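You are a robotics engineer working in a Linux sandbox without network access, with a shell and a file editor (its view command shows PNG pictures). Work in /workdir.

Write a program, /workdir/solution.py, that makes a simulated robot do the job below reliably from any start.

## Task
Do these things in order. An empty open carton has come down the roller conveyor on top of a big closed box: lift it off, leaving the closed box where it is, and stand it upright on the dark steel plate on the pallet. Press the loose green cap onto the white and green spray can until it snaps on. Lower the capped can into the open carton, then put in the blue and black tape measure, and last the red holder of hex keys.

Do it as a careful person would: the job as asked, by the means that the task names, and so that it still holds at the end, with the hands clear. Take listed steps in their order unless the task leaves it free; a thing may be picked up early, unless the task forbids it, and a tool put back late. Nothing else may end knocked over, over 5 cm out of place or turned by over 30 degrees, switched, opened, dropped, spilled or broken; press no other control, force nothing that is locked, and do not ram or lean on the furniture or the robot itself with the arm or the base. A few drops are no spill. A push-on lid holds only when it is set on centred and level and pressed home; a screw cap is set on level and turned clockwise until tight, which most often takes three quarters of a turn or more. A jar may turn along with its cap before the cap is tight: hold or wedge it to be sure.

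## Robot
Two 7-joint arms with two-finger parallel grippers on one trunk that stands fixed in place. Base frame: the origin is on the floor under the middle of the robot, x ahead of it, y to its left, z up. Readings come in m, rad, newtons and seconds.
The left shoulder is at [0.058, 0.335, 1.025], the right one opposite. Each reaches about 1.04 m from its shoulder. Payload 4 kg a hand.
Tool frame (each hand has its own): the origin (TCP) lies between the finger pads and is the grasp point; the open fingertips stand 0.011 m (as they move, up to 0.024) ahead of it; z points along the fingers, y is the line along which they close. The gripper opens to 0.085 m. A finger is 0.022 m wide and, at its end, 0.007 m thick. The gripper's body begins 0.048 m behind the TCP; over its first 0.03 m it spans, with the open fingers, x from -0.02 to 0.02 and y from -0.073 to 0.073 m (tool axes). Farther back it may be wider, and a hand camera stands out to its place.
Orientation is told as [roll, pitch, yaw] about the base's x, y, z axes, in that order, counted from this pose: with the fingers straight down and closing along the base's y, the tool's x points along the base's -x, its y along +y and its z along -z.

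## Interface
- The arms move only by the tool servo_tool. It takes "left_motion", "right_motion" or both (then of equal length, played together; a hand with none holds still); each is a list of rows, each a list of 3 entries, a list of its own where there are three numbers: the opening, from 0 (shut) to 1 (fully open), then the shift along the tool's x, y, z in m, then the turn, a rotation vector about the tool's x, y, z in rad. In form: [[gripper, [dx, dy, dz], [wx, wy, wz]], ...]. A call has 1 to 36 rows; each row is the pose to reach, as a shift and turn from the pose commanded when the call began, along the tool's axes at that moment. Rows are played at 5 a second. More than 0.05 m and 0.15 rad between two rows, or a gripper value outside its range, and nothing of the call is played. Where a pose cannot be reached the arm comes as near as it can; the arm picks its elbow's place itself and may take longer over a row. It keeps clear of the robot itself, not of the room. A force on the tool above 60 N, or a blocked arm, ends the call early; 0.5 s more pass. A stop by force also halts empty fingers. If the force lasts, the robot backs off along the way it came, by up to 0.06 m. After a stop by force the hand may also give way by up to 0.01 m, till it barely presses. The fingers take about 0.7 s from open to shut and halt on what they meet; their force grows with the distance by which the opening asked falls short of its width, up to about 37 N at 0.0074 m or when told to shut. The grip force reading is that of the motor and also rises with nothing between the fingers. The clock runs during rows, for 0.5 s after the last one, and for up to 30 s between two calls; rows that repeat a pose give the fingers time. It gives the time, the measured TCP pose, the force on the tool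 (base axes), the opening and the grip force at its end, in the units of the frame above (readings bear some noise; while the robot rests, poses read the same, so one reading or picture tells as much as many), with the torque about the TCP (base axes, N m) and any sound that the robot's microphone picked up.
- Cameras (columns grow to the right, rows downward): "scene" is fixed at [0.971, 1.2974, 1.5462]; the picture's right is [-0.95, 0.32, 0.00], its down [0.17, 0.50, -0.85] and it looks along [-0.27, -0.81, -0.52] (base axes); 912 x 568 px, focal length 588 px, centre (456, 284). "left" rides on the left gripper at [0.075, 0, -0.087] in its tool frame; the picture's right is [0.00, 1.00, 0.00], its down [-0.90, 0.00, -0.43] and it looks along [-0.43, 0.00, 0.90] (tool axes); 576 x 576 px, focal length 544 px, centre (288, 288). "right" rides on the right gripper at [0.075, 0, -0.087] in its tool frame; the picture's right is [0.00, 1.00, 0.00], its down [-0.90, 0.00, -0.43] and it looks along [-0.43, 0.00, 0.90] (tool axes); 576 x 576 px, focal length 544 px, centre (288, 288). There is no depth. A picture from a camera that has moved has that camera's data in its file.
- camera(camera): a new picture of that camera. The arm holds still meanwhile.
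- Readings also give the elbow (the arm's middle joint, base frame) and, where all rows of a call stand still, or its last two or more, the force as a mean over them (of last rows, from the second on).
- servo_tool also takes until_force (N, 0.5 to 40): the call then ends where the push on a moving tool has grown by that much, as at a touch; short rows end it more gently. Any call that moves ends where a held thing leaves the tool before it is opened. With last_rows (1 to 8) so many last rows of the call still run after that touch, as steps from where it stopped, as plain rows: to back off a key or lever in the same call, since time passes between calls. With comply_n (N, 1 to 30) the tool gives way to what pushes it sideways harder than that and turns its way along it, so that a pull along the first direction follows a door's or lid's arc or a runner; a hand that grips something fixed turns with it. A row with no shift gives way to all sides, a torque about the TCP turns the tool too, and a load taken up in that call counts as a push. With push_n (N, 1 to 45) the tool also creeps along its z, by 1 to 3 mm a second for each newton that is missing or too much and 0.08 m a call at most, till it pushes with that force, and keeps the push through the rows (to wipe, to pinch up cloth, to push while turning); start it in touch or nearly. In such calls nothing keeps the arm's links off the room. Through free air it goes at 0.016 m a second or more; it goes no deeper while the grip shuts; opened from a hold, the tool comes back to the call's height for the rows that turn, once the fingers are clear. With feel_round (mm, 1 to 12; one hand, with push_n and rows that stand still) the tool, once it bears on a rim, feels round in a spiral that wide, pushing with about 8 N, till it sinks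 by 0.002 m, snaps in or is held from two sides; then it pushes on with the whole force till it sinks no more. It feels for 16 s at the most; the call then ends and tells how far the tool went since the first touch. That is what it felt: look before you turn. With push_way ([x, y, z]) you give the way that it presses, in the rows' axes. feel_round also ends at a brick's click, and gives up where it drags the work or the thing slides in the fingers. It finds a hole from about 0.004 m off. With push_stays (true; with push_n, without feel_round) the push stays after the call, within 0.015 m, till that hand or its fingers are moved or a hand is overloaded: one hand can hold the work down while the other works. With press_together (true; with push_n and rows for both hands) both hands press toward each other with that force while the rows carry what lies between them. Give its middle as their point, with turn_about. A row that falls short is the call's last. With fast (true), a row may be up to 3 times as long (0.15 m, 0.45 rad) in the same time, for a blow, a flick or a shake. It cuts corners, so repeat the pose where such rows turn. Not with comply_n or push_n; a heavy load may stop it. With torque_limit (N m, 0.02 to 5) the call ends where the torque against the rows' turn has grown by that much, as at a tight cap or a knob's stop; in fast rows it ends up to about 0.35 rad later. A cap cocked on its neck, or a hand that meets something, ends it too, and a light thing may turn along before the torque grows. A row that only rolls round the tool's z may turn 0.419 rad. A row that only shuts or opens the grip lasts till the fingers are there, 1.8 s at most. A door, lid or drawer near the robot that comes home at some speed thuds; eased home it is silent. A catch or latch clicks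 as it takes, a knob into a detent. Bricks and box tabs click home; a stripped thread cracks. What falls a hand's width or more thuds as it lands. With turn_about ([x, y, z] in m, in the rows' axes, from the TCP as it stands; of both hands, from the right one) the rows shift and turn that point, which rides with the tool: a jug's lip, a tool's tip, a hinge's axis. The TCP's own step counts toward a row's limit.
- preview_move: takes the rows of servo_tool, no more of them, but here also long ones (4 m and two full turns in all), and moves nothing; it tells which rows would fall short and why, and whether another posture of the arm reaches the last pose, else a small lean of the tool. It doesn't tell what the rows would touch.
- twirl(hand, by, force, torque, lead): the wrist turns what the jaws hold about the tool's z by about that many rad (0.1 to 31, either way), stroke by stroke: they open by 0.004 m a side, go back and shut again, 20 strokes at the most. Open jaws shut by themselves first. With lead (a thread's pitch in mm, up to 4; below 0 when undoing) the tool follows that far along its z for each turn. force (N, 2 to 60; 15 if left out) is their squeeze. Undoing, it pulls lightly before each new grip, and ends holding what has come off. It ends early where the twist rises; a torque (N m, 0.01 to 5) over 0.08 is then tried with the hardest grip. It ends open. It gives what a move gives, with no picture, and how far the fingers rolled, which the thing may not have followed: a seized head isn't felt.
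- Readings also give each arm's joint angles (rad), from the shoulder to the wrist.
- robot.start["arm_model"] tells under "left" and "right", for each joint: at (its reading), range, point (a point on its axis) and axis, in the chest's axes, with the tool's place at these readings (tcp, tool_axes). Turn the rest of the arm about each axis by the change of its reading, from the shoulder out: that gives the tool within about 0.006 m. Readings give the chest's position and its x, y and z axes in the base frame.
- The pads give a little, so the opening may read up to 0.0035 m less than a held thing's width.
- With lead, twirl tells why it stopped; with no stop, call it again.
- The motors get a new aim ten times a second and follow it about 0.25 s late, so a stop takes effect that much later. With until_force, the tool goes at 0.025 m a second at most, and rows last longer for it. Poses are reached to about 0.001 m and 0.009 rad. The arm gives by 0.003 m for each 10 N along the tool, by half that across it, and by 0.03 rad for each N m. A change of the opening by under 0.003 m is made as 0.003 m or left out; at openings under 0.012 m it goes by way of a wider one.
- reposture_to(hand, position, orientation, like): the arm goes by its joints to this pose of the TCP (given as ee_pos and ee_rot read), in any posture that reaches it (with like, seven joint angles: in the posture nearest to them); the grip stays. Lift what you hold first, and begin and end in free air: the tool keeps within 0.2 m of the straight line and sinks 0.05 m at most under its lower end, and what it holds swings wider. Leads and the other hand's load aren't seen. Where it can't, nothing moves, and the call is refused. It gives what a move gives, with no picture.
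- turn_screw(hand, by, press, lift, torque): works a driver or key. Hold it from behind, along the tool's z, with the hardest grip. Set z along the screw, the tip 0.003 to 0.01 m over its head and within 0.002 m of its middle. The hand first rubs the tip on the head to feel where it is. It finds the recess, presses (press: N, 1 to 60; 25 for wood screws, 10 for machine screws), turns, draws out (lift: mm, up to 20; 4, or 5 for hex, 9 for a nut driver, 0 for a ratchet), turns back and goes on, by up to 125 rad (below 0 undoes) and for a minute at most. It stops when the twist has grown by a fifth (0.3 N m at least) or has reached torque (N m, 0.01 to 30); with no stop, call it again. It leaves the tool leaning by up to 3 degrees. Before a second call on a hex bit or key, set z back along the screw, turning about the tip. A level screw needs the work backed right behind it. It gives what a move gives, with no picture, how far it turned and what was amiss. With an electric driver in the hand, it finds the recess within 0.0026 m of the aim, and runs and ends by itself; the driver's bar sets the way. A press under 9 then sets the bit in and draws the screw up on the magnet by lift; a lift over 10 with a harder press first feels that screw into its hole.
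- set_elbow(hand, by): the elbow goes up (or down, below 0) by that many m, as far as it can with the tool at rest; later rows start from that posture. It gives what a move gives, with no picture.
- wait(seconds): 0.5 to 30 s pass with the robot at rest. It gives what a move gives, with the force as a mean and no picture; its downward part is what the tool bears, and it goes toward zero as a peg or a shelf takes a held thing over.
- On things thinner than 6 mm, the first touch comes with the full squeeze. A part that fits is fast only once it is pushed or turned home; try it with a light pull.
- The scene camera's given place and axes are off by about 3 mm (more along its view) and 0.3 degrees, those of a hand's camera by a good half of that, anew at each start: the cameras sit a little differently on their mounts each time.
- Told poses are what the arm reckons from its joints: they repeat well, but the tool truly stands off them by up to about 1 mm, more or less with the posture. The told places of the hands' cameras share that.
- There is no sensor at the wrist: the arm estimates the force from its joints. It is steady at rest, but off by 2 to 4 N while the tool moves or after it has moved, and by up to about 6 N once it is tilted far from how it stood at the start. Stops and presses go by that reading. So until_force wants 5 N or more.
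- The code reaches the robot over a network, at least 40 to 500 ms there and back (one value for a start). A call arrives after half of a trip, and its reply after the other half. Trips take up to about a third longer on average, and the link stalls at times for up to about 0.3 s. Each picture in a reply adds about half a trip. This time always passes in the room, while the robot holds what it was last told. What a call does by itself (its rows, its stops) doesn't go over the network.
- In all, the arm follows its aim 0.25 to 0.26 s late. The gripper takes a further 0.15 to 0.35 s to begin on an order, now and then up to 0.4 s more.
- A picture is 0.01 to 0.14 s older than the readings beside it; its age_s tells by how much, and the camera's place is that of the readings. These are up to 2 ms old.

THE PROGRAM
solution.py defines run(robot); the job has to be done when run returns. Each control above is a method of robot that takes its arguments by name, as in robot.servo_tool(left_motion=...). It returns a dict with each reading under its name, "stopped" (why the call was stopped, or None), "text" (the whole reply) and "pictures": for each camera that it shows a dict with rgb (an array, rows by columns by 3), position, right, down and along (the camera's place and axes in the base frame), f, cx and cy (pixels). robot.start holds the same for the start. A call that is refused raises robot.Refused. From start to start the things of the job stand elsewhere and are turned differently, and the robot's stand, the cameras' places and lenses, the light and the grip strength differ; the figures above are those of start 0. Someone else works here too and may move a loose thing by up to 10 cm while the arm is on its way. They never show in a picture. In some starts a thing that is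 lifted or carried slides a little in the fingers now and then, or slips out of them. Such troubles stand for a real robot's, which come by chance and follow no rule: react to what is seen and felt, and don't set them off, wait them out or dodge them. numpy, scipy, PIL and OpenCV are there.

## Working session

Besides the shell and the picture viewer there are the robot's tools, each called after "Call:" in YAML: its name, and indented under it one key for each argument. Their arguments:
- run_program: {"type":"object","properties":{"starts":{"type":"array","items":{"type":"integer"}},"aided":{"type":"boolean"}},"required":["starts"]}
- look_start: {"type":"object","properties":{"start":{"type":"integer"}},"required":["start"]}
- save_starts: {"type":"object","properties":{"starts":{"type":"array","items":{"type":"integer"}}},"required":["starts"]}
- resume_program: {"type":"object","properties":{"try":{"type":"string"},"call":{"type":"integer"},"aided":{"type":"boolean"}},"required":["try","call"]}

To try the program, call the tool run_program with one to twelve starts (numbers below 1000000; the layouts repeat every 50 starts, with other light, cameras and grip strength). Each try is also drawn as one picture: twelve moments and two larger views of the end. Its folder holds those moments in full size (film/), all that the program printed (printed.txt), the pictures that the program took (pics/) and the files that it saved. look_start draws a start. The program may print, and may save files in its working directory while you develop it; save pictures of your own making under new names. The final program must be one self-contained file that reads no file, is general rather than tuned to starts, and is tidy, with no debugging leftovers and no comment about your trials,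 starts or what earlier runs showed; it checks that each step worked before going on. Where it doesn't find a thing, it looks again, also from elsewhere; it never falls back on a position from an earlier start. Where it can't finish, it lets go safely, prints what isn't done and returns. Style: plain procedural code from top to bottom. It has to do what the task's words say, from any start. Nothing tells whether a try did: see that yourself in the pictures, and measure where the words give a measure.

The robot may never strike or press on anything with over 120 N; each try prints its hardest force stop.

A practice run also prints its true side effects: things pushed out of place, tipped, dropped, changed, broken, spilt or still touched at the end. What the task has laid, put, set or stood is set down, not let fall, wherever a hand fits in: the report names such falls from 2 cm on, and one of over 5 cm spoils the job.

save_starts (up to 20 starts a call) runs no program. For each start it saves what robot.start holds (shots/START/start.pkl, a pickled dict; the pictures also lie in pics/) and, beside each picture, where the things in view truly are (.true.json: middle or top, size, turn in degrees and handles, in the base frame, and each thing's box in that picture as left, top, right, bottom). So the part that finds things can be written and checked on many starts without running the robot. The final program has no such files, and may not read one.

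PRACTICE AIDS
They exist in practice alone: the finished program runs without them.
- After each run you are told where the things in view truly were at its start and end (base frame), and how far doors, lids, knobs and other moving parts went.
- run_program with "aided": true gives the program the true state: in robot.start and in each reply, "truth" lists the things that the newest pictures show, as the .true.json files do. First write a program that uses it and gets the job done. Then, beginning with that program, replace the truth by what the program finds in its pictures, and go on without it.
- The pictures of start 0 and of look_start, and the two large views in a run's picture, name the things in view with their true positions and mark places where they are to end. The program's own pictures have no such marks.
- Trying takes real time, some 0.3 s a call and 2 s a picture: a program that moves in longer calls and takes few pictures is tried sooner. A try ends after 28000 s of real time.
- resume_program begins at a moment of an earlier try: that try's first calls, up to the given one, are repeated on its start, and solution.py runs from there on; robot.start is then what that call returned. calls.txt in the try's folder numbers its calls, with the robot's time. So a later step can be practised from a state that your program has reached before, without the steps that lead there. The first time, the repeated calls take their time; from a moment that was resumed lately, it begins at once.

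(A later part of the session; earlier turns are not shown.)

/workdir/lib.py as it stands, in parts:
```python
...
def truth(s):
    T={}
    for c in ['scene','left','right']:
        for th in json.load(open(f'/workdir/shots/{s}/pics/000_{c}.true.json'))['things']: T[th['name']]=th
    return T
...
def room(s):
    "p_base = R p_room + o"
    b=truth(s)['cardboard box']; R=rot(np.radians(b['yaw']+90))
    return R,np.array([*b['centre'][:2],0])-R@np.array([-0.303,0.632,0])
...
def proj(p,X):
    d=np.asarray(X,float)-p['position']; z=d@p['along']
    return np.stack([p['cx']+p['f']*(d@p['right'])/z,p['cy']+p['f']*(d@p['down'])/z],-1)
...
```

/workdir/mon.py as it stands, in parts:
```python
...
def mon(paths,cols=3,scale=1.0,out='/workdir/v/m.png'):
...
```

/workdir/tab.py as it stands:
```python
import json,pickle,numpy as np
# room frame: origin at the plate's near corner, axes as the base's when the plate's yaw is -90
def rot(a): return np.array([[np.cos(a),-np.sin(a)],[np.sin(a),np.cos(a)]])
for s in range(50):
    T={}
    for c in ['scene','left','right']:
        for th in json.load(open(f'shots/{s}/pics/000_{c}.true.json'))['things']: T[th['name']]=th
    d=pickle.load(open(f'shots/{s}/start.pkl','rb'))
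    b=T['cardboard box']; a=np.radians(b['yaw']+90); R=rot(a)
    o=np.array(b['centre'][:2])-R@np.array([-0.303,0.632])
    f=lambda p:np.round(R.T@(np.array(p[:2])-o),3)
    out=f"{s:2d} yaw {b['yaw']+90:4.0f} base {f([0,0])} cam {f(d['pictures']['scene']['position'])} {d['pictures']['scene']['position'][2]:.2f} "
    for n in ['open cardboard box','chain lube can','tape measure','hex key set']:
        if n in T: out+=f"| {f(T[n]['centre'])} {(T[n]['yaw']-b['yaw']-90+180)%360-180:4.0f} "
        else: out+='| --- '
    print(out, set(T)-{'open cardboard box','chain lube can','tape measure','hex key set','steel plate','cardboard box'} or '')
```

```bash
cd /workdir && ls && cat src/a_base.py
```

```text
exp1.py
exp2.py
exp3.py
exp4.py
lib.py
mon.py
mot.py
pics
runs
shots
solution.py
src
start0
tab.py
v
"""Moves an open carton from the conveyor to the steel plate, caps the spray can and packs the carton."""
import cv2
import numpy as np
from scipy.optimize import least_squares
from scipy.spatial.transform import Rotation

UP = np.array([0.0, 0.0, 1.0])
FINGERS_DOWN = np.diag([1.0, -1.0, -1.0])
SHOULDER = {"left": np.array([0.058, 0.335, 1.025]), "right": np.array([0.058, -0.335, 1.025])}
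UPPER_ARM, FOREARM, WRIST_TO_TCP = 0.421, 0.314, 0.309
REACH = 0.722
CAMERA_AT = np.array([0.075, 0.0, -0.087])
CAMERA_PITCH = 0.444
FULL_OPENING = 0.085

state = {}


class GiveUp(Exception):
    """A step cannot be finished."""


def wrap(angle):
    return (angle + np.pi) % (2 * np.pi) - np.pi


def flat(angle):
    """Level unit vector that points along the angle."""
    return np.stack([np.cos(angle), np.sin(angle), np.zeros_like(angle)], -1)


def yawed(angle):
    return Rotation.from_rotvec(np.multiply.outer(angle, UP)).as_matrix()


def tool_axes(heading, tilt, cant=0.0):
    """Tool axes with the camera's side toward heading and the fingers tilted that way from straight down."""
    angles = np.stack(np.broadcast_arrays(heading, -np.asarray(tilt), cant), -1)
    return Rotation.from_euler("ZYX", angles).as_matrix() @ FINGERS_DOWN


def tool_angles(axes):
    heading, pitch, cant = Rotation.from_matrix(axes @ FINGERS_DOWN).as_euler("ZYX")
    return heading, -pitch, cant


def bearing(hand, point):
    offset = point - SHOULDER[hand]
    return np.arctan2(offset[..., 1], offset[..., 0])


def within_reach(hand, point, axes):
    """The point, drawn level toward the shoulder as far as the arm's length asks."""
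    wrist = point - WRIST_TO_TCP * axes[..., 2] - SHOULDER[hand]
    radius = np.hypot(wrist[..., 0], wrist[..., 1])
    allowed = np.sqrt(np.maximum(REACH ** 2 - wrist[..., 2] ** 2, 0.01))
    return point - wrist * [1, 1, 0] * np.maximum(1 - allowed / radius, 0)[..., None]


def tool_pose(hand):
    reading = state["reading"]
    turn = Rotation.from_euler("xyz", reading[hand + "_ee_rot"]).as_matrix()
    return np.array(reading[hand + "_ee_pos"]), turn @ np.diag([-1.0, 1.0, -1.0])


def send(hand, rows, **options):
    state["reading"] = state["robot"].servo_tool(**{hand + "_motion": rows}, **options)
    return state["reading"]


def leg(hand, start, end, speed):
    """Poses from start to end, one a row; long ways swing round the shoulder and spare the wrist's stop."""
    ends = []
    for point, axes in (start, end):
        heading, tilt, cant = tool_angles(axes)
        azimuth = bearing(hand, point)
        ends.append([azimuth, np.hypot(*(point - SHOULDER[hand])[:2]), point[2], wrap(heading - azimuth), tilt, cant])
    if abs(ends[0][3]) > 2.6:
        last_joint = state["reading"][hand + "_joint angles"][6] * (1 if hand == "right" else -1)
        ends[0][3] = last_joint + wrap(ends[0][3] - last_joint)
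    share = np.linspace(0, 1, 200)[:, None]
    azimuth, radius, height, roll, tilt, cant = (np.array(ends[0]) * (1 - share) + np.array(ends[1]) * share).T
    points = SHOULDER[hand] * [1, 1, 0] + radius[:, None] * flat(azimuth) + height[:, None] * UP
    if abs(ends[1][0] - ends[0][0]) < 0.6:
        points = start[0] * (1 - share) + end[0] * share
    axes = tool_axes(azimuth + roll, tilt, cant)
    points = within_reach(hand, points, axes)
    turns = Rotation.from_matrix(axes[:-1].transpose(0, 2, 1) @ axes[1:]).magnitude()
    effort = np.maximum(np.linalg.norm(np.diff(points, axis=0), axis=1) / 0.044, turns / 0.132) / speed
    effort = np.concatenate([[0], np.cumsum(effort)])
    count = max(1, int(np.ceil(effort[-1])))
    picks = np.minimum(np.searchsorted(effort, effort[-1] * np.arange(1, count + 1) / count), 199)
    picks[-1] = 199
    return [(points[i], axes[i]) for i in picks]


def move(hand, waypoints, speed=1.0, **options):
    poses, last = [], tool_pose(hand)
    for waypoint in waypoints:
        poses += leg(hand, last, waypoint, speed)
        last = poses[-1]
    origin, frame = tool_pose(hand)
    for first in range(0, len(poses), 36):
        part = poses[first:first + 36]
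        rows = [[state["opening"][hand], (frame.T @ (point - origin)).tolist(),
                 Rotation.from_matrix(frame.T @ axes).as_rotvec().tolist()] for point, axes in part]
        reply = send(hand, rows, **options)
        origin, frame = part[-1]
        point, axes = tool_pose(hand)
        if reply["stopped"] or np.linalg.norm(point - origin) > 0.01 or Rotation.from_matrix(frame.T @ axes).magnitude() > 0.05:
            print("short", hand, reply["stopped"], point - origin, reply[hand + "_joint angles"])
            return False
    return True


def view_pose(hand, target, distance, dip, swing=0.0):
    """Tool pose whose camera looks at the target from that distance, dipping that much under the level."""
    heading = bearing(hand, target) + swing
    axes = tool_axes(heading, np.pi / 2 - dip + CAMERA_PITCH)
    camera = target - distance * (np.cos(dip) * flat(heading) - np.sin(dip) * UP)
    return camera - axes @ CAMERA_AT, axes


def snapshot(hand):
    return state["robot"].camera(camera=hand)["pictures"][hand]


def arm_shape(hand, point, axes):
    """Wrist, elbow, the upper arm's lean from upright, the elbow's bend and the wrist's bend, with the elbow up."""
    wrist = point - WRIST_TO_TCP * axes[..., 2]
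    offset = wrist - SHOULDER[hand]
    span = np.clip(np.linalg.norm(offset, axis=-1), 0.15, UPPER_ARM + FOREARM - 1e-4)
    rise = np.arctan2(offset[..., 2], np.hypot(offset[..., 0], offset[..., 1]))
    lean = np.pi / 2 - rise - np.arccos((UPPER_ARM ** 2 + span ** 2 - FOREARM ** 2) / (2 * UPPER_ARM * span))
    elbow = SHOULDER[hand] + UPPER_ARM * (np.sin(lean)[..., None] * flat(bearing(hand, wrist)) + np.cos(lean)[..., None] * UP)
    elbow_bend = np.arccos((span ** 2 - UPPER_ARM ** 2 - FOREARM ** 2) / (2 * UPPER_ARM * FOREARM))
    wrist_bend = np.arccos(np.clip(np.sum((wrist - elbow) * axes[..., 2], -1) / FOREARM, -1, 1))
    return wrist, elbow, lean, elbow_bend, wrist_bend


def swing_to(hand, point, axes):
    """Goes by the joints to a pose in free air and takes up the elbow-up posture there."""
    wrist, _, lean, elbow_bend, wrist_bend = arm_shape(hand, point, axes)
    side = 1 if hand == "right" else -1
    azimuth = bearing(hand, wrist)
    like = [side * azimuth, lean, 0, elbow_bend, 0, wrist_bend, side * wrap(tool_angles(axes)[0] - azimuth)]
    turn = Rotation.from_matrix(axes @ np.diag([-1.0, 1.0, -1.0])).as_euler("xyz")
    state["reading"] = state["robot"].reposture_to(hand=hand, position=point.tolist(), orientation=turn.tolist(),
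                                                   like=[float(angle) for angle in like])


def overlook_pose(hand, target, distance):
    """The view of the target from above that leaves the wrist at its easiest distance from the shoulder."""
    poses = [view_pose(hand, target, distance, dip) for dip in np.radians(np.arange(55, 116, 2))]
    radii = [(point - WRIST_TO_TCP * axes[:, 2] - SHOULDER[hand]) @ flat(bearing(hand, target)) for point, axes in poses]
    point, axes = poses[np.argmin(np.abs(np.array(radii) - 0.44))]
    return within_reach(hand, point, axes), axes
```

```bash
cd /workdir && cat lib.py mon.py exp4.py; python3 tab.py; nproc; free -g
```

```text
import json,pickle,numpy as np,cv2
def rot(a): return np.array([[np.cos(a),-np.sin(a),0],[np.sin(a),np.cos(a),0],[0,0,1]])
def truth(s):
    T={}
    for c in ['scene','left','right']:
        for th in json.load(open(f'/workdir/shots/{s}/pics/000_{c}.true.json'))['things']: T[th['name']]=th
    return T
def start(s): return pickle.load(open(f'/workdir/shots/{s}/start.pkl','rb'))
def room(s):
    "p_base = R p_room + o"
    b=truth(s)['cardboard box']; R=rot(np.radians(b['yaw']+90))
    return R,np.array([*b['centre'][:2],0])-R@np.array([-0.303,0.632,0])
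def roomcam(s,c):
    R,o=room(s); p=dict(start(s)['pictures'][c])
    p['position']=R.T@(p['position']-o)
    for k in ['right','down','along']: p[k]=R.T@p[k]
    return p
def proj(p,X):
    d=np.asarray(X,float)-p['position']; z=d@p['along']
    return np.stack([p['cx']+p['f']*(d@p['right'])/z,p['cy']+p['f']*(d@p['down'])/z],-1)
def ray(p,u,v):
    return np.asarray(p['along'])+(u-p['cx'])/p['f']*np.asarray(p['right'])+(v-p['cy'])/p['f']*np.asarray(p['down'])
def onz(p,u,v,z):
    r=ray(p,u,v); return p['position']+r*(z-p['position'][2])/r[2]
def topview(p,z,x0,x1,y0,y1,res):
    xs=np.arange(x0,x1,res); ys=np.arange(y1,y0,-res)
    X,Y=np.meshgrid(xs,ys); uv=proj(p,np.stack([X,Y,np.full_like(X,z)],-1)).astype(np.float32)
    return cv2.remap(p['rgb'],uv[...,0]-.5,uv[...,1]-.5,cv2.INTER_LINEAR)
def loadpic(path):
    p=json.load(open(path[:-4]+'.json'))
    for k in ['position','right','down','along']: p[k]=np.array(p[k])
    p['rgb']=cv2.imread(path)[:,:,::-1].copy()
    return p
def tri(obs):
    A=np.zeros((3,3));b=np.zeros(3)
    for p,u,v in obs:
        r=ray(p,u,v); r/=np.linalg.norm(r); M=np.eye(3)-np.outer(r,r); A+=M;b+=M@p['position']
    X=np.linalg.solve(A,b); return X,np.abs([proj(p,X)-(u,v) for p,u,v in obs]).max()
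np.set_printoptions(precision=4,suppress=True,linewidth=150)
import sys,cv2,numpy as np
def mon(paths,cols=3,scale=1.0,out='/workdir/v/m.png'):
    ims=[]
    for p in paths:
        im=cv2.imread(p) if isinstance(p,str) else p
        if scale!=1: im=cv2.resize(im,None,fx=scale,fy=scale,interpolation=cv2.INTER_AREA if scale<1 else cv2.INTER_CUBIC)
        im=np.ascontiguousarray(im)
        if isinstance(p,str): cv2.putText(im,p.split('/')[-1][:-4],(3,14),0,.5,(0,255,255),1)
        ims.append(im)
    H=max(i.shape[0] for i in ims);W=max(i.shape[1] for i in ims)
    ims=[np.pad(i,((0,H-i.shape[0]),(0,W-i.shape[1]),(0,0))) for i in ims]
    cols=min(cols,len(ims))
    while len(ims)%cols: ims.append(np.zeros_like(ims[0]))
    cv2.imwrite(out,np.vstack([np.hstack(ims[i:i+cols]) for i in range(0,len(ims),cols)]))
if __name__=='__main__': mon(sys.argv[3:],int(sys.argv[1]),float(sys.argv[2]))
import pickle,time
def run(robot):
    state.update(robot=robot,reading=robot.start,opening={'left':1,'right':1})
    log=[]
    def shot(h,tag):
        r=robot.camera(camera=h); log.append((tag,r['pictures'][h],r['truth']))
    def sw(h,pose):
        try: swing_to(h,*pose)
        except robot.Refused as e:
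            print('refused',e); move(h,[pose])
        open('j.txt','a').write(str((h,state['reading']['time'],state['reading'][h+'_joint angles'],np.round(tool_pose(h)[0]-pose[0],3),pose[0].round(2),state['reading']['stopped']))+'\n')
    T={t['name']:t for t in robot.start['truth']}
    c=np.array(T['open cardboard box']['centre'])+.09*UP
    rng=np.random.default_rng(int(abs(T['chain lube can']['centre'][0])*1000))
    sw('left',view_pose('left',c+rng.uniform(-.05,.05,3)*[1,1,0],.55,np.radians(65))); shot('left','carton')
    for az in (45,12,-21,-54):
        sw('right',overlook_pose('right',SHOULDER['right']*[1,1,0]+.63*flat(np.radians(az))+.728*UP,.64)); shot('right','survey')
    for n in ('chain lube can','tape measure','hex key set'):
        c=np.array(T[n]['centre'])
        sw('right',overlook_pose('right',c+rng.uniform(-.04,.04,3)*[1,1,0],.42)); shot('right','hover '+n)
    pickle.dump(log,open('log.pkl','wb'))
 0 yaw  -45 base [-0.62 -0.36] cam [-0.851  1.244] 1.55 | [-0.307  0.63 ]  -90 | [-0.055 -0.326] -175 | [ 0.177 -0.151]  -52 | [ 0.062 -0.324]   85  
 1 yaw  -45 base [-0.67  -0.311] cam [-0.73   1.253] 1.38 | [-0.306  0.629]  -90 | [ 0.051 -0.39 ]   52 | [ 0.2 -0.1]  152 | [ 0.195 -0.253]  151  
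 2 yaw  -45 base [-0.62 -0.36] cam [-0.83  1.54] 1.63 | [-0.307  0.63 ]  -90 | [ 0.118 -0.383]  -35 | [ 0.325 -0.102]  -68 | [ 0.316 -0.259]   20  
 3 yaw  -45 base [-0.62 -0.31] cam [-0.884  1.509] 1.63 | [-0.306  0.631]  -90 | [ 0.177 -0.374]  138 | [ 0.303 -0.104] -127 | [ 0.314 -0.259] -167  
 4 yaw    0 base [-0.67 -0.21] cam [-0.945  1.48 ] 1.61 | [-0.306  0.63 ]  -90 | [-0.072 -0.364]  -11 | [ 0.054 -0.361]  -15 | [ 0.214 -0.415] -164  
 5 yaw  -45 base [-0.62 -0.31] cam [-0.438  1.35 ] 1.62 | [-0.306  0.631]  -90 | [-0.007 -0.491]   91 | [ 0.056 -0.252]  -47 | [ 0.095 -0.428]  102  
 6 yaw  -45 base [-0.62 -0.36] cam [-0.284  1.703] 1.85 | [-0.307  0.63 ]  -90 | [ 0.014 -0.248]  107 | [ 0.217 -0.269] -144 | [ 0.099 -0.421]  -80  
 7 yaw  -45 base [-0.62 -0.36] cam [-0.935  1.131] 1.64 | [-0.307  0.63 ]  -90 | [-0.05  -0.395] -138 | [ 0.248 -0.165]   34 | [ 0.11  -0.098]  -43  
 8 yaw  -45 base [-0.62 -0.36] cam [-0.106  1.507] 1.47 | [-0.307  0.63 ]  -90 | [-0.072 -0.341]  -38 | [ 0.089 -0.219]   10 | [ 0.131 -0.481]  130  
 9 yaw  -45 base [-0.67  -0.311] cam [-0.718  1.383] 1.50 | [-0.306  0.629]  -90 | [-0.001 -0.305]  -48 | [ 0.082 -0.101]  104 | [ 0.218 -0.304]   41  
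10 yaw  -45 base [-0.62 -0.36] cam [-0.976  0.873] 1.68 | [-0.307  0.63 ]  -90 | [ 0.047 -0.274]   55 | [ 0.253 -0.23 ] -148 | [ 0.095 -0.144]  -90  
11 yaw  -45 base [-0.62 -0.36] cam [-0.718  1.214] 1.51 | [-0.307  0.63 ]  -90 | [ 0.082 -0.272]  170 | [ 0.232 -0.157]  143 | [ 0.206 -0.337] -175  
12 yaw  -45 base [-0.62 -0.31] cam [-1.069  1.284] 1.78 | [-0.306  0.631]  -90 | [ 0.211 -0.22 ]  148 | [ 0.086 -0.115]  -45 | [ 0.198 -0.422]  151  
13 yaw  -45 base [-0.62 -0.31] cam [-0.302  1.411] 1.60 | [-0.305  0.63 ]  -90 | [-0.077 -0.411]   -1 | [-0.043 -0.33 ]  -14 | [ 0.255 -0.287]   37  
14 yaw  -45 base [-0.62 -0.36] cam [-0.939  1.47 ] 1.60 | [-0.307  0.63 ]  -90 | [ 0.046 -0.33 ]  165 | [ 0.2   -0.263] -120 | [ 0.304 -0.241]  135  
15 yaw    0 base [-0.62 -0.26] cam [-0.879  1.051] 1.61 | [-0.306  0.63 ]  -90 | [-0.082 -0.418]   70 | [ 0.139 -0.368]    0 | [ 0.261 -0.41 ]  -91  
16 yaw    0 base [-0.57 -0.31] cam [ 1.775 -0.813] 1.27 | [-0.306  0.63 ]  -90 | [ 0.056 -0.35 ]   -1 | [ 0.242 -0.257]  -30 | [ 0.232 -0.148]   72  
17 yaw    0 base [-0.57 -0.36] cam [-0.208  1.406] 1.68 | [-0.306  0.63 ]  -90 | [ 0.053 -0.324]  -21 | [ 0.192 -0.336]   -8 | [ 0.17 -0.43] -151  
18 yaw  -45 base [-0.62 -0.36] cam [-0.388  1.374] 1.59 | [-0.307  0.63 ]  -90 | [ 0.014 -0.386]  -96 | [ 0.082 -0.298]   75 | [ 0.223 -0.153]  -24  
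19 yaw    0 base [-0.57 -0.31] cam [-0.243  1.411] 1.65 | [-0.306  0.63 ]  -90 | [-0.004 -0.46 ]   -9 | [ 0.086 -0.33 ]   33 | [ 0.125 -0.444]  148  
20 yaw  -45 base [-0.62 -0.36] cam [-1.175  2.218] 2.17 | [-0.307  0.63 ]  -90 | [ 0.121 -0.33 ]  -25 | [ 0.159 -0.178]  -77 | [ 0.297 -0.158] -110  
21 yaw  -45 base [-0.62 -0.36] cam [-0.282  1.418] 1.59 | [-0.307  0.63 ]  -90 | [ 0.152 -0.323]  127 | [ 0.152 -0.092]   89 | [ 0.31  -0.199]    9  
22 yaw  -45 base [-0.62 -0.36] cam [-0.998  0.975] 1.44 | [-0.307  0.63 ]  -90 | [-0.058 -0.296] -122 | [ 0.235 -0.207]  -32 | [ 0.097 -0.32 ]   65  
23 yaw  -45 base [-0.62 -0.36] cam [-0.411  1.678] 1.82 | [-0.307  0.63 ]  -90 | [ 0.025 -0.433]    2 | [ 0.256 -0.203] -144 | [ 0.175 -0.283]  -83  
24 yaw  -45 base [-0.62 -0.36] cam [-0.762  1.63 ] 1.49 | [-0.307  0.63 ]  -90 | [ 0.    -0.453]   38 | [ 0.265 -0.212]   95 | [ 0.143 -0.479]   90  
25 yaw  -45 base [-0.62 -0.36] cam [-0.942  0.963] 1.61 | [-0.307  0.63 ]  -90 | [ 0.13  -0.262]   83 | [ 0.269 -0.159]   -9 | [-0.017 -0.366]  138  
26 yaw    0 base [-0.57 -0.36] cam [-0.996  0.925] 1.56 | [-0.306  0.63 ]  -90 | [-0.021 -0.402]  112 | [ 0.169 -0.285]   48 | [ 0.07  -0.443]   78  
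27 yaw  -45 base [-0.62 -0.36] cam [-0.391  1.666] 1.85 | [-0.307  0.63 ]  -90 | [ 0.005 -0.265]   -3 | [ 0.078 -0.35 ]   86 | [ 0.115 -0.219] -173  
28 yaw    0 base [-0.57 -0.36] cam [-0.452  1.312] 1.66 | [-0.306  0.63 ]  -90 | [-0.087 -0.412] -104 | [ 0.138 -0.185] -167 | [ 0.296 -0.335] -143  
29 yaw  -45 base [-0.62 -0.36] cam [-1.225  2.191] 2.15 | [-0.307  0.63 ]  -90 | [ 0.123 -0.113] -118 | [ 0.118 -0.22 ]  -43 | [ 0.333 -0.192]   23  
30 yaw  -45 base [-0.62 -0.36] cam [-0.745  1.197] 1.52 | [-0.307  0.63 ]  -90 | [ 0.021 -0.436] -176 | [ 0.136 -0.274]   49 | [ 0.183 -0.458]  -64  
31 yaw  -45 base [-0.62 -0.31] cam [-0.983  0.88 ] 1.67 | [-0.306  0.631]  -90 | [ 0.106 -0.214]  126 | [ 0.245 -0.173] -120 | [-0.022 -0.341]  159  
32 yaw    0 base [-0.62 -0.26] cam [-0.854  1.139] 1.44 | [-0.306  0.63 ]  -90 | [ 0.016 -0.454]  -93 | [ 0.299 -0.167] -149 | [ 0.188 -0.124]   69  
33 yaw    0 base [-0.57 -0.36] cam [-0.827  1.134] 1.49 | [-0.306  0.63 ]  -90 | [ 0.134 -0.447]   88 | [ 0.123 -0.306]   16 | [-0.073 -0.427]   24  
34 yaw    0 base [-0.67 -0.11] cam [-0.255  1.441] 1.59 | [-0.306  0.63 ]  -90 | [ 0.19 -0.25]  101 | [ 0.14  -0.341]  158 | [ 0.288 -0.125]  -99  
35 yaw  -45 base [-0.62 -0.36] cam [-0.814  1.145] 1.48 | [-0.307  0.63 ]  -90 | [ 0.147 -0.235]   57 | [ 0.133 -0.148]  168 | [ 0.319 -0.282]   59  
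36 yaw  -45 base [-0.62 -0.36] cam [-0.348  1.378] 1.63 | [-0.307  0.63 ]  -90 | [-0.007 -0.333]   38 | [ 0.203 -0.089]   42 | [ 0.172 -0.412] -103  
37 yaw  -45 base [-0.62 -0.36] cam [-0.864  1.122] 1.42 | [-0.307  0.63 ]  -90 | [ 0.063 -0.292]  -37 | [ 0.157 -0.259]  -84 | [ 0.261 -0.153]   49  
38 yaw  -45 base [-0.62 -0.36] cam [-0.171  1.407] 1.69 | [-0.307  0.63 ]  -90 | [ 0.06  -0.183]  109 | [ 0.118 -0.082]   93 | [-0.044 -0.386]  -22  
39 yaw  -45 base [-0.62 -0.36] cam [-0.96   1.534] 1.81 | [-0.307  0.63 ]  -90 | [ 0.097 -0.106]  -12 | [ 0.231 -0.281] -147 | [ 0.07  -0.402] -145  
40 yaw    0 base [-0.67 -0.36] cam [-0.421  1.355] 1.61 | [-0.306  0.63 ]  -90 | [ 0.165 -0.247]  -69 | [ 0.145 -0.096] -149 | [ 0.121 -0.473]  -38  
41 yaw  -45 base [-0.62 -0.36] cam [ 0.779 -1.692] 1.27 | [-0.307  0.63 ]  -90 | [-0.065 -0.271]  -57 | [ 0.206 -0.215]  106 | [ 0.316 -0.149]  173  
42 yaw    0 base [-0.57 -0.36] cam [-0.42   1.358] 1.60 | [-0.306  0.63 ]  -90 | [-0.024 -0.458]  -85 | [ 0.256 -0.226] -111 | [ 0.21  -0.375]   42  
43 yaw  -45 base [-0.67  -0.311] cam [-0.274  1.504] 1.65 | [-0.306  0.629]  -90 | [-0.074 -0.426]  -98 | [ 0.172 -0.303]   -5 | [ 0.301 -0.135]  -24  
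44 yaw  -45 base [-0.62 -0.36] cam [-0.948  1.024] 1.46 | [-0.307  0.63 ]  -90 | [ 0.203 -0.279]  -73 | [ 0.273 -0.132]  174 | [ 0.125 -0.107]  109  
45 yaw  -45 base [-0.62 -0.36] cam [-0.951  1.467] 1.59 | [-0.307  0.63 ]  -90 | [ 0.1   -0.372] -121 | [ 0.133 -0.108]   82 | [ 0.303 -0.213]   45  
46 yaw    0 base [-0.57 -0.31] cam [-0.9    1.507] 1.57 | [-0.306  0.63 ]  -90 | [-0.014 -0.356]  -60 | [ 0.132 -0.115] -106 | [ 0.264 -0.166]  -26  
47 yaw  -45 base [-0.62 -0.36] cam [-1.284  1.112] 1.64 | [-0.307  0.63 ]  -90 | [-0.034 -0.311] -120 | [ 0.266 -0.136]   99 | [ 0.164 -0.378]  146  
48 yaw  -45 base [-0.62 -0.36] cam [ 0.643 -2.051] 1.49 | [-0.307  0.63 ]  -90 | [ 0.083 -0.283]   56 | [ 0.063 -0.096]   -4 | [ 0.031 -0.453]  175  
49 yaw  -45 base [-0.62 -0.36] cam [-1.036  0.813] 1.66 | [-0.307  0.63 ]  -90 | [-0.005 -0.342]   51 | [ 0.263 -0.154]  -50 | [ 0.295 -0.381]  -86  
2
               total        used        free      shared  buff/cache   available
Mem:               3           0           3           0           0           3
Swap:              0           0           0
```

View /workdir/start0/pics/000_scene.png

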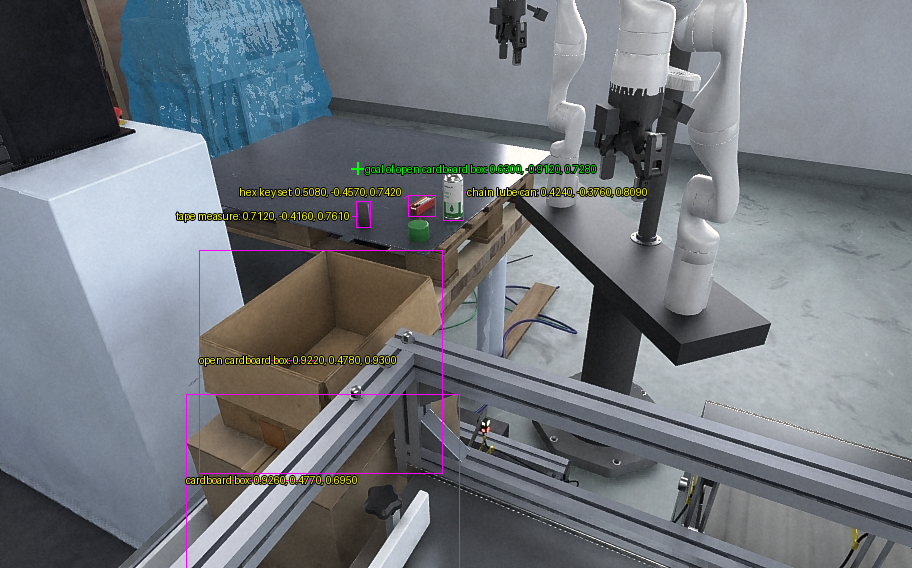

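```bash
cd /workdir && ls runs runs/012_start1 runs/012_start1/pics; python3 mon.py 4 0.7 runs/012_start1/pics/0{02,04,06,08,10,12,14,16}_*.png; cat shots/0/pics/000_scene.true.json | head -c 2500
```

```text
runs:
002_start1
005_start0
006_start0
007_start0
008_start0
009_start0
011_start2
011_start34
012_start1
012_start12
012_start16
012_start27
012_start38
012_start4
012_start40
012_start44
012_start48
012_start8

runs/012_start1:
calls.txt
film
film.png
j.txt
log.pkl
pics
printed.txt
solution.py

runs/012_start1/pics:
000_left.json
000_left.png
000_right.json
000_right.png
000_scene.json
000_scene.png
003_left.json
003_left.png
006_right.json
006_right.png
008_right.json
008_right.png
011_right.json
011_right.png
013_right.json
013_right.png
016_right.json
016_right.png
018_right.json
018_right.png
021_right.json
021_right.png
{"time_s": 0.0, "things": [{"name": "open cardboard box", "centre": [0.922, 0.478, 0.93], "size": [0.348, 0.267, 0.18], "yaw": -135.0, "tilt": 0, "foot_top_z": [0.84, 1.02], "box": [199, 250, 442, 473]}, {"name": "steel plate", "top": [0.63, -0.912, 0.728], "size": [0.94, 1.12], "yaw": -135.0}, {"name": "chain lube can", "centre": [0.424, -0.376, 0.809], "size": [0.066, 0.066, 0.162], "yaw": 140.0, "tilt": 0, "foot_top_z": [0.728, 0.889], "box": [443, 168, 463, 220]}, {"name": "tape measure", "centre": [0.712, -0.416, 0.761], "size": [0.072, 0.032, 0.067], "yaw": -97.0, "tilt": 1, "foot_top_z": [0.728, 0.795], "box": [356, 201, 370, 227]}, {"name": "hex key set", "centre": [0.508, -0.457, 0.742], "size": [0.105, 0.036, 0.028], "yaw": 40.0, "tilt": 0, "foot_top_z": [0.728, 0.756], "box": [408, 195, 435, 216]}, {"name": "cardboard box", "centre": [0.926, 0.477, 0.695], "size": [0.42, 0.29, 0.29], "yaw": -135.0, "tilt": 0, "foot_top_z": [0.55, 0.84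], "box": [186, 394, 459, 568]}]}[ WARN:0@0.014] global loadsave.cpp:275 findDecoder imread_('runs/012_start1/pics/002_*.png'): can't open/read file: check file path/integrity
Traceback (most recent call last):
  File "/workdir/mon.py", line 15, in <module>
    if __name__=='__main__': mon(sys.argv[3:],int(sys.argv[1]),float(sys.argv[2]))
                             ~~~^^^^^^^^^^^^^^^^^^^^^^^^^^^^^^^^^^^^^^^^^^^^^^^^^^
  File "/workdir/mon.py", line 6, in mon
    if scale!=1: im=cv2.resize(im,None,fx=scale,fy=scale,interpolation=cv2.INTER_AREA if scale<1 else cv2.INTER_CUBIC)
                    ~~~~~~~~~~^^^^^^^^^^^^^^^^^^^^^^^^^^^^^^^^^^^^^^^^^^^^^^^^^^^^^^^^^^^^^^^^^^^^^^^^^^^^^^^^^^^^^^^^
cv2.error: OpenCV(4.12.0) /io/opencv/modules/imgproc/src/resize.cpp:4208: error: (-215:Assertion failed) !ssize.empty() in function 'resize'
```

```bash
cd /workdir && python3 mon.py 4 0.7 runs/012_start1/pics/0{03,06,08,11,13,16,18,21}_*.png; python3 -c "
from lib import *
for s in (0,4,34):
    R,o=room(s); t=truth(s)['steel plate']; print(R.T@(np.array(t['top'])-o),t)
"; cat runs/012_start1/calls.txt | cut -c1-150
```

```text
[ 0.4699 -0.5595  0.728 ] {'name': 'steel plate', 'top': [0.63, -0.912, 0.728], 'size': [0.94, 1.12], 'yaw': -135.0}
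[ 0.47  -0.56   0.728] {'name': 'steel plate', 'top': [1.14, -0.35, 0.728], 'size': [0.94, 1.12], 'yaw': -90.0}
[ 0.47  -0.56   0.728] {'name': 'steel plate', 'top': [1.14, -0.45, 0.728], 'size': [0.94, 1.12], 'yaw': -90.0}
1 7.5 s reposture_to
2 7.8 s camera
3 16.8 s reposture_to
4 17.1 s camera
5 19.7 s reposture_to
6 20.0 s camera
7 22.8 s reposture_to
8 23.0 s camera
9 25.8 s reposture_to
10 26.1 s camera
11 28.6 s reposture_to
12 28.9 s camera
13 32.0 s reposture_to
14 32.3 s camera
15 33.8 s reposture_to
16 34.1 s camera
```

View /workdir/v/m.png

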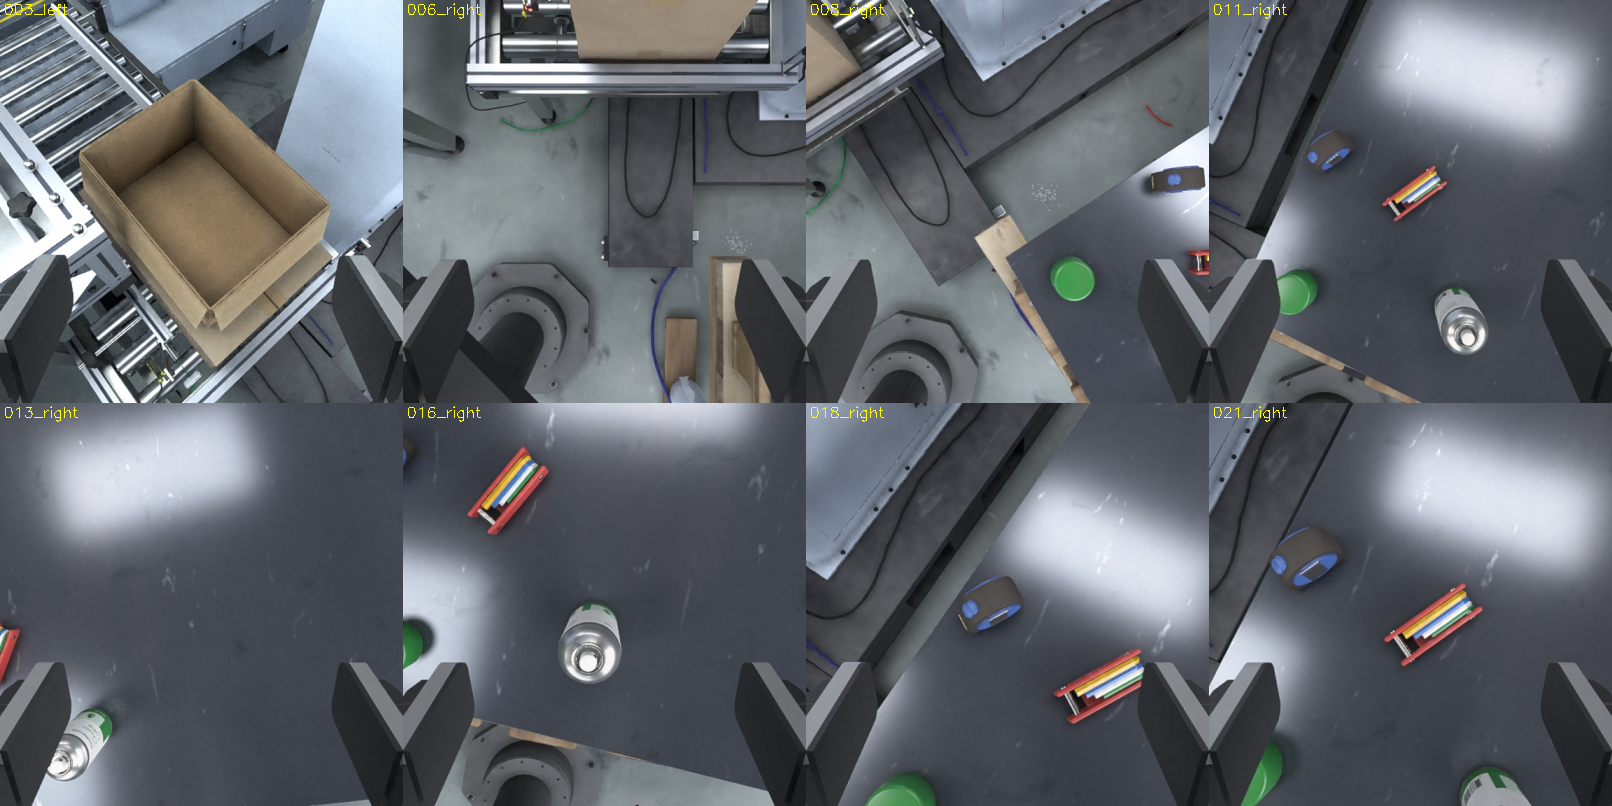

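```bash
cd /workdir && python3 - <<'E'
import pickle,numpy as np,cv2
from lib import *
from mon import mon
ims=[]
for s in (1,4,16,27):
    log=pickle.load(open(f'runs/012_start{s}/log.pkl','rb'))
    for tag,p,tr in log:
        if tag=='hover tape measure':
            t=[t for t in tr if t['name']=='tape measure'][0]
            u,v=proj(p,t['centre']).astype(int); ims.append(cv2.resize(p['rgb'][v-70:v+70,u-70:u+70,::-1],None,fx=2.5,fy=2.5,interpolation=cv2.INTER_CUBIC))
for s in (8,12,38,40):
    log=pickle.load(open(f'runs/012_start{s}/log.pkl','rb'))
    for tag,p,tr in log:
        if tag=='hover chain lube can':
            t=[t for t in tr if t['name']=='chain lube can'][0]
            u,v=proj(p,t['centre']).astype(int); ims.append(cv2.resize(p['rgb'][max(v-100,0):v+100,u-100:u+100,::-1],(350,350),interpolation=cv2.INTER_CUBIC))
for n in ('053','058','061','063'):
    ims.append(cv2.resize(cv2.imread(f'runs/007_start0/pics/{n}_right.png'),(350,350),interpolation=cv2.INTER_AREA))
mon(ims,4)
print({k:(v if k!='rgb' else v.shape) for k,v in p.items()})
E
```

```text
{'position': array([ 0.6864, -0.1756,  1.1404]), 'right': array([ 0.2463, -0.9692, -0.0047]), 'down': array([-0.9167, -0.2314, -0.3259]), 'along': array([ 0.3147,  0.0846, -0.9454]), 'f': 544.0, 'cx': 288.0, 'cy': 288.0, 'age_s': 0.028, 'rgb': (576, 576, 3)}
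```

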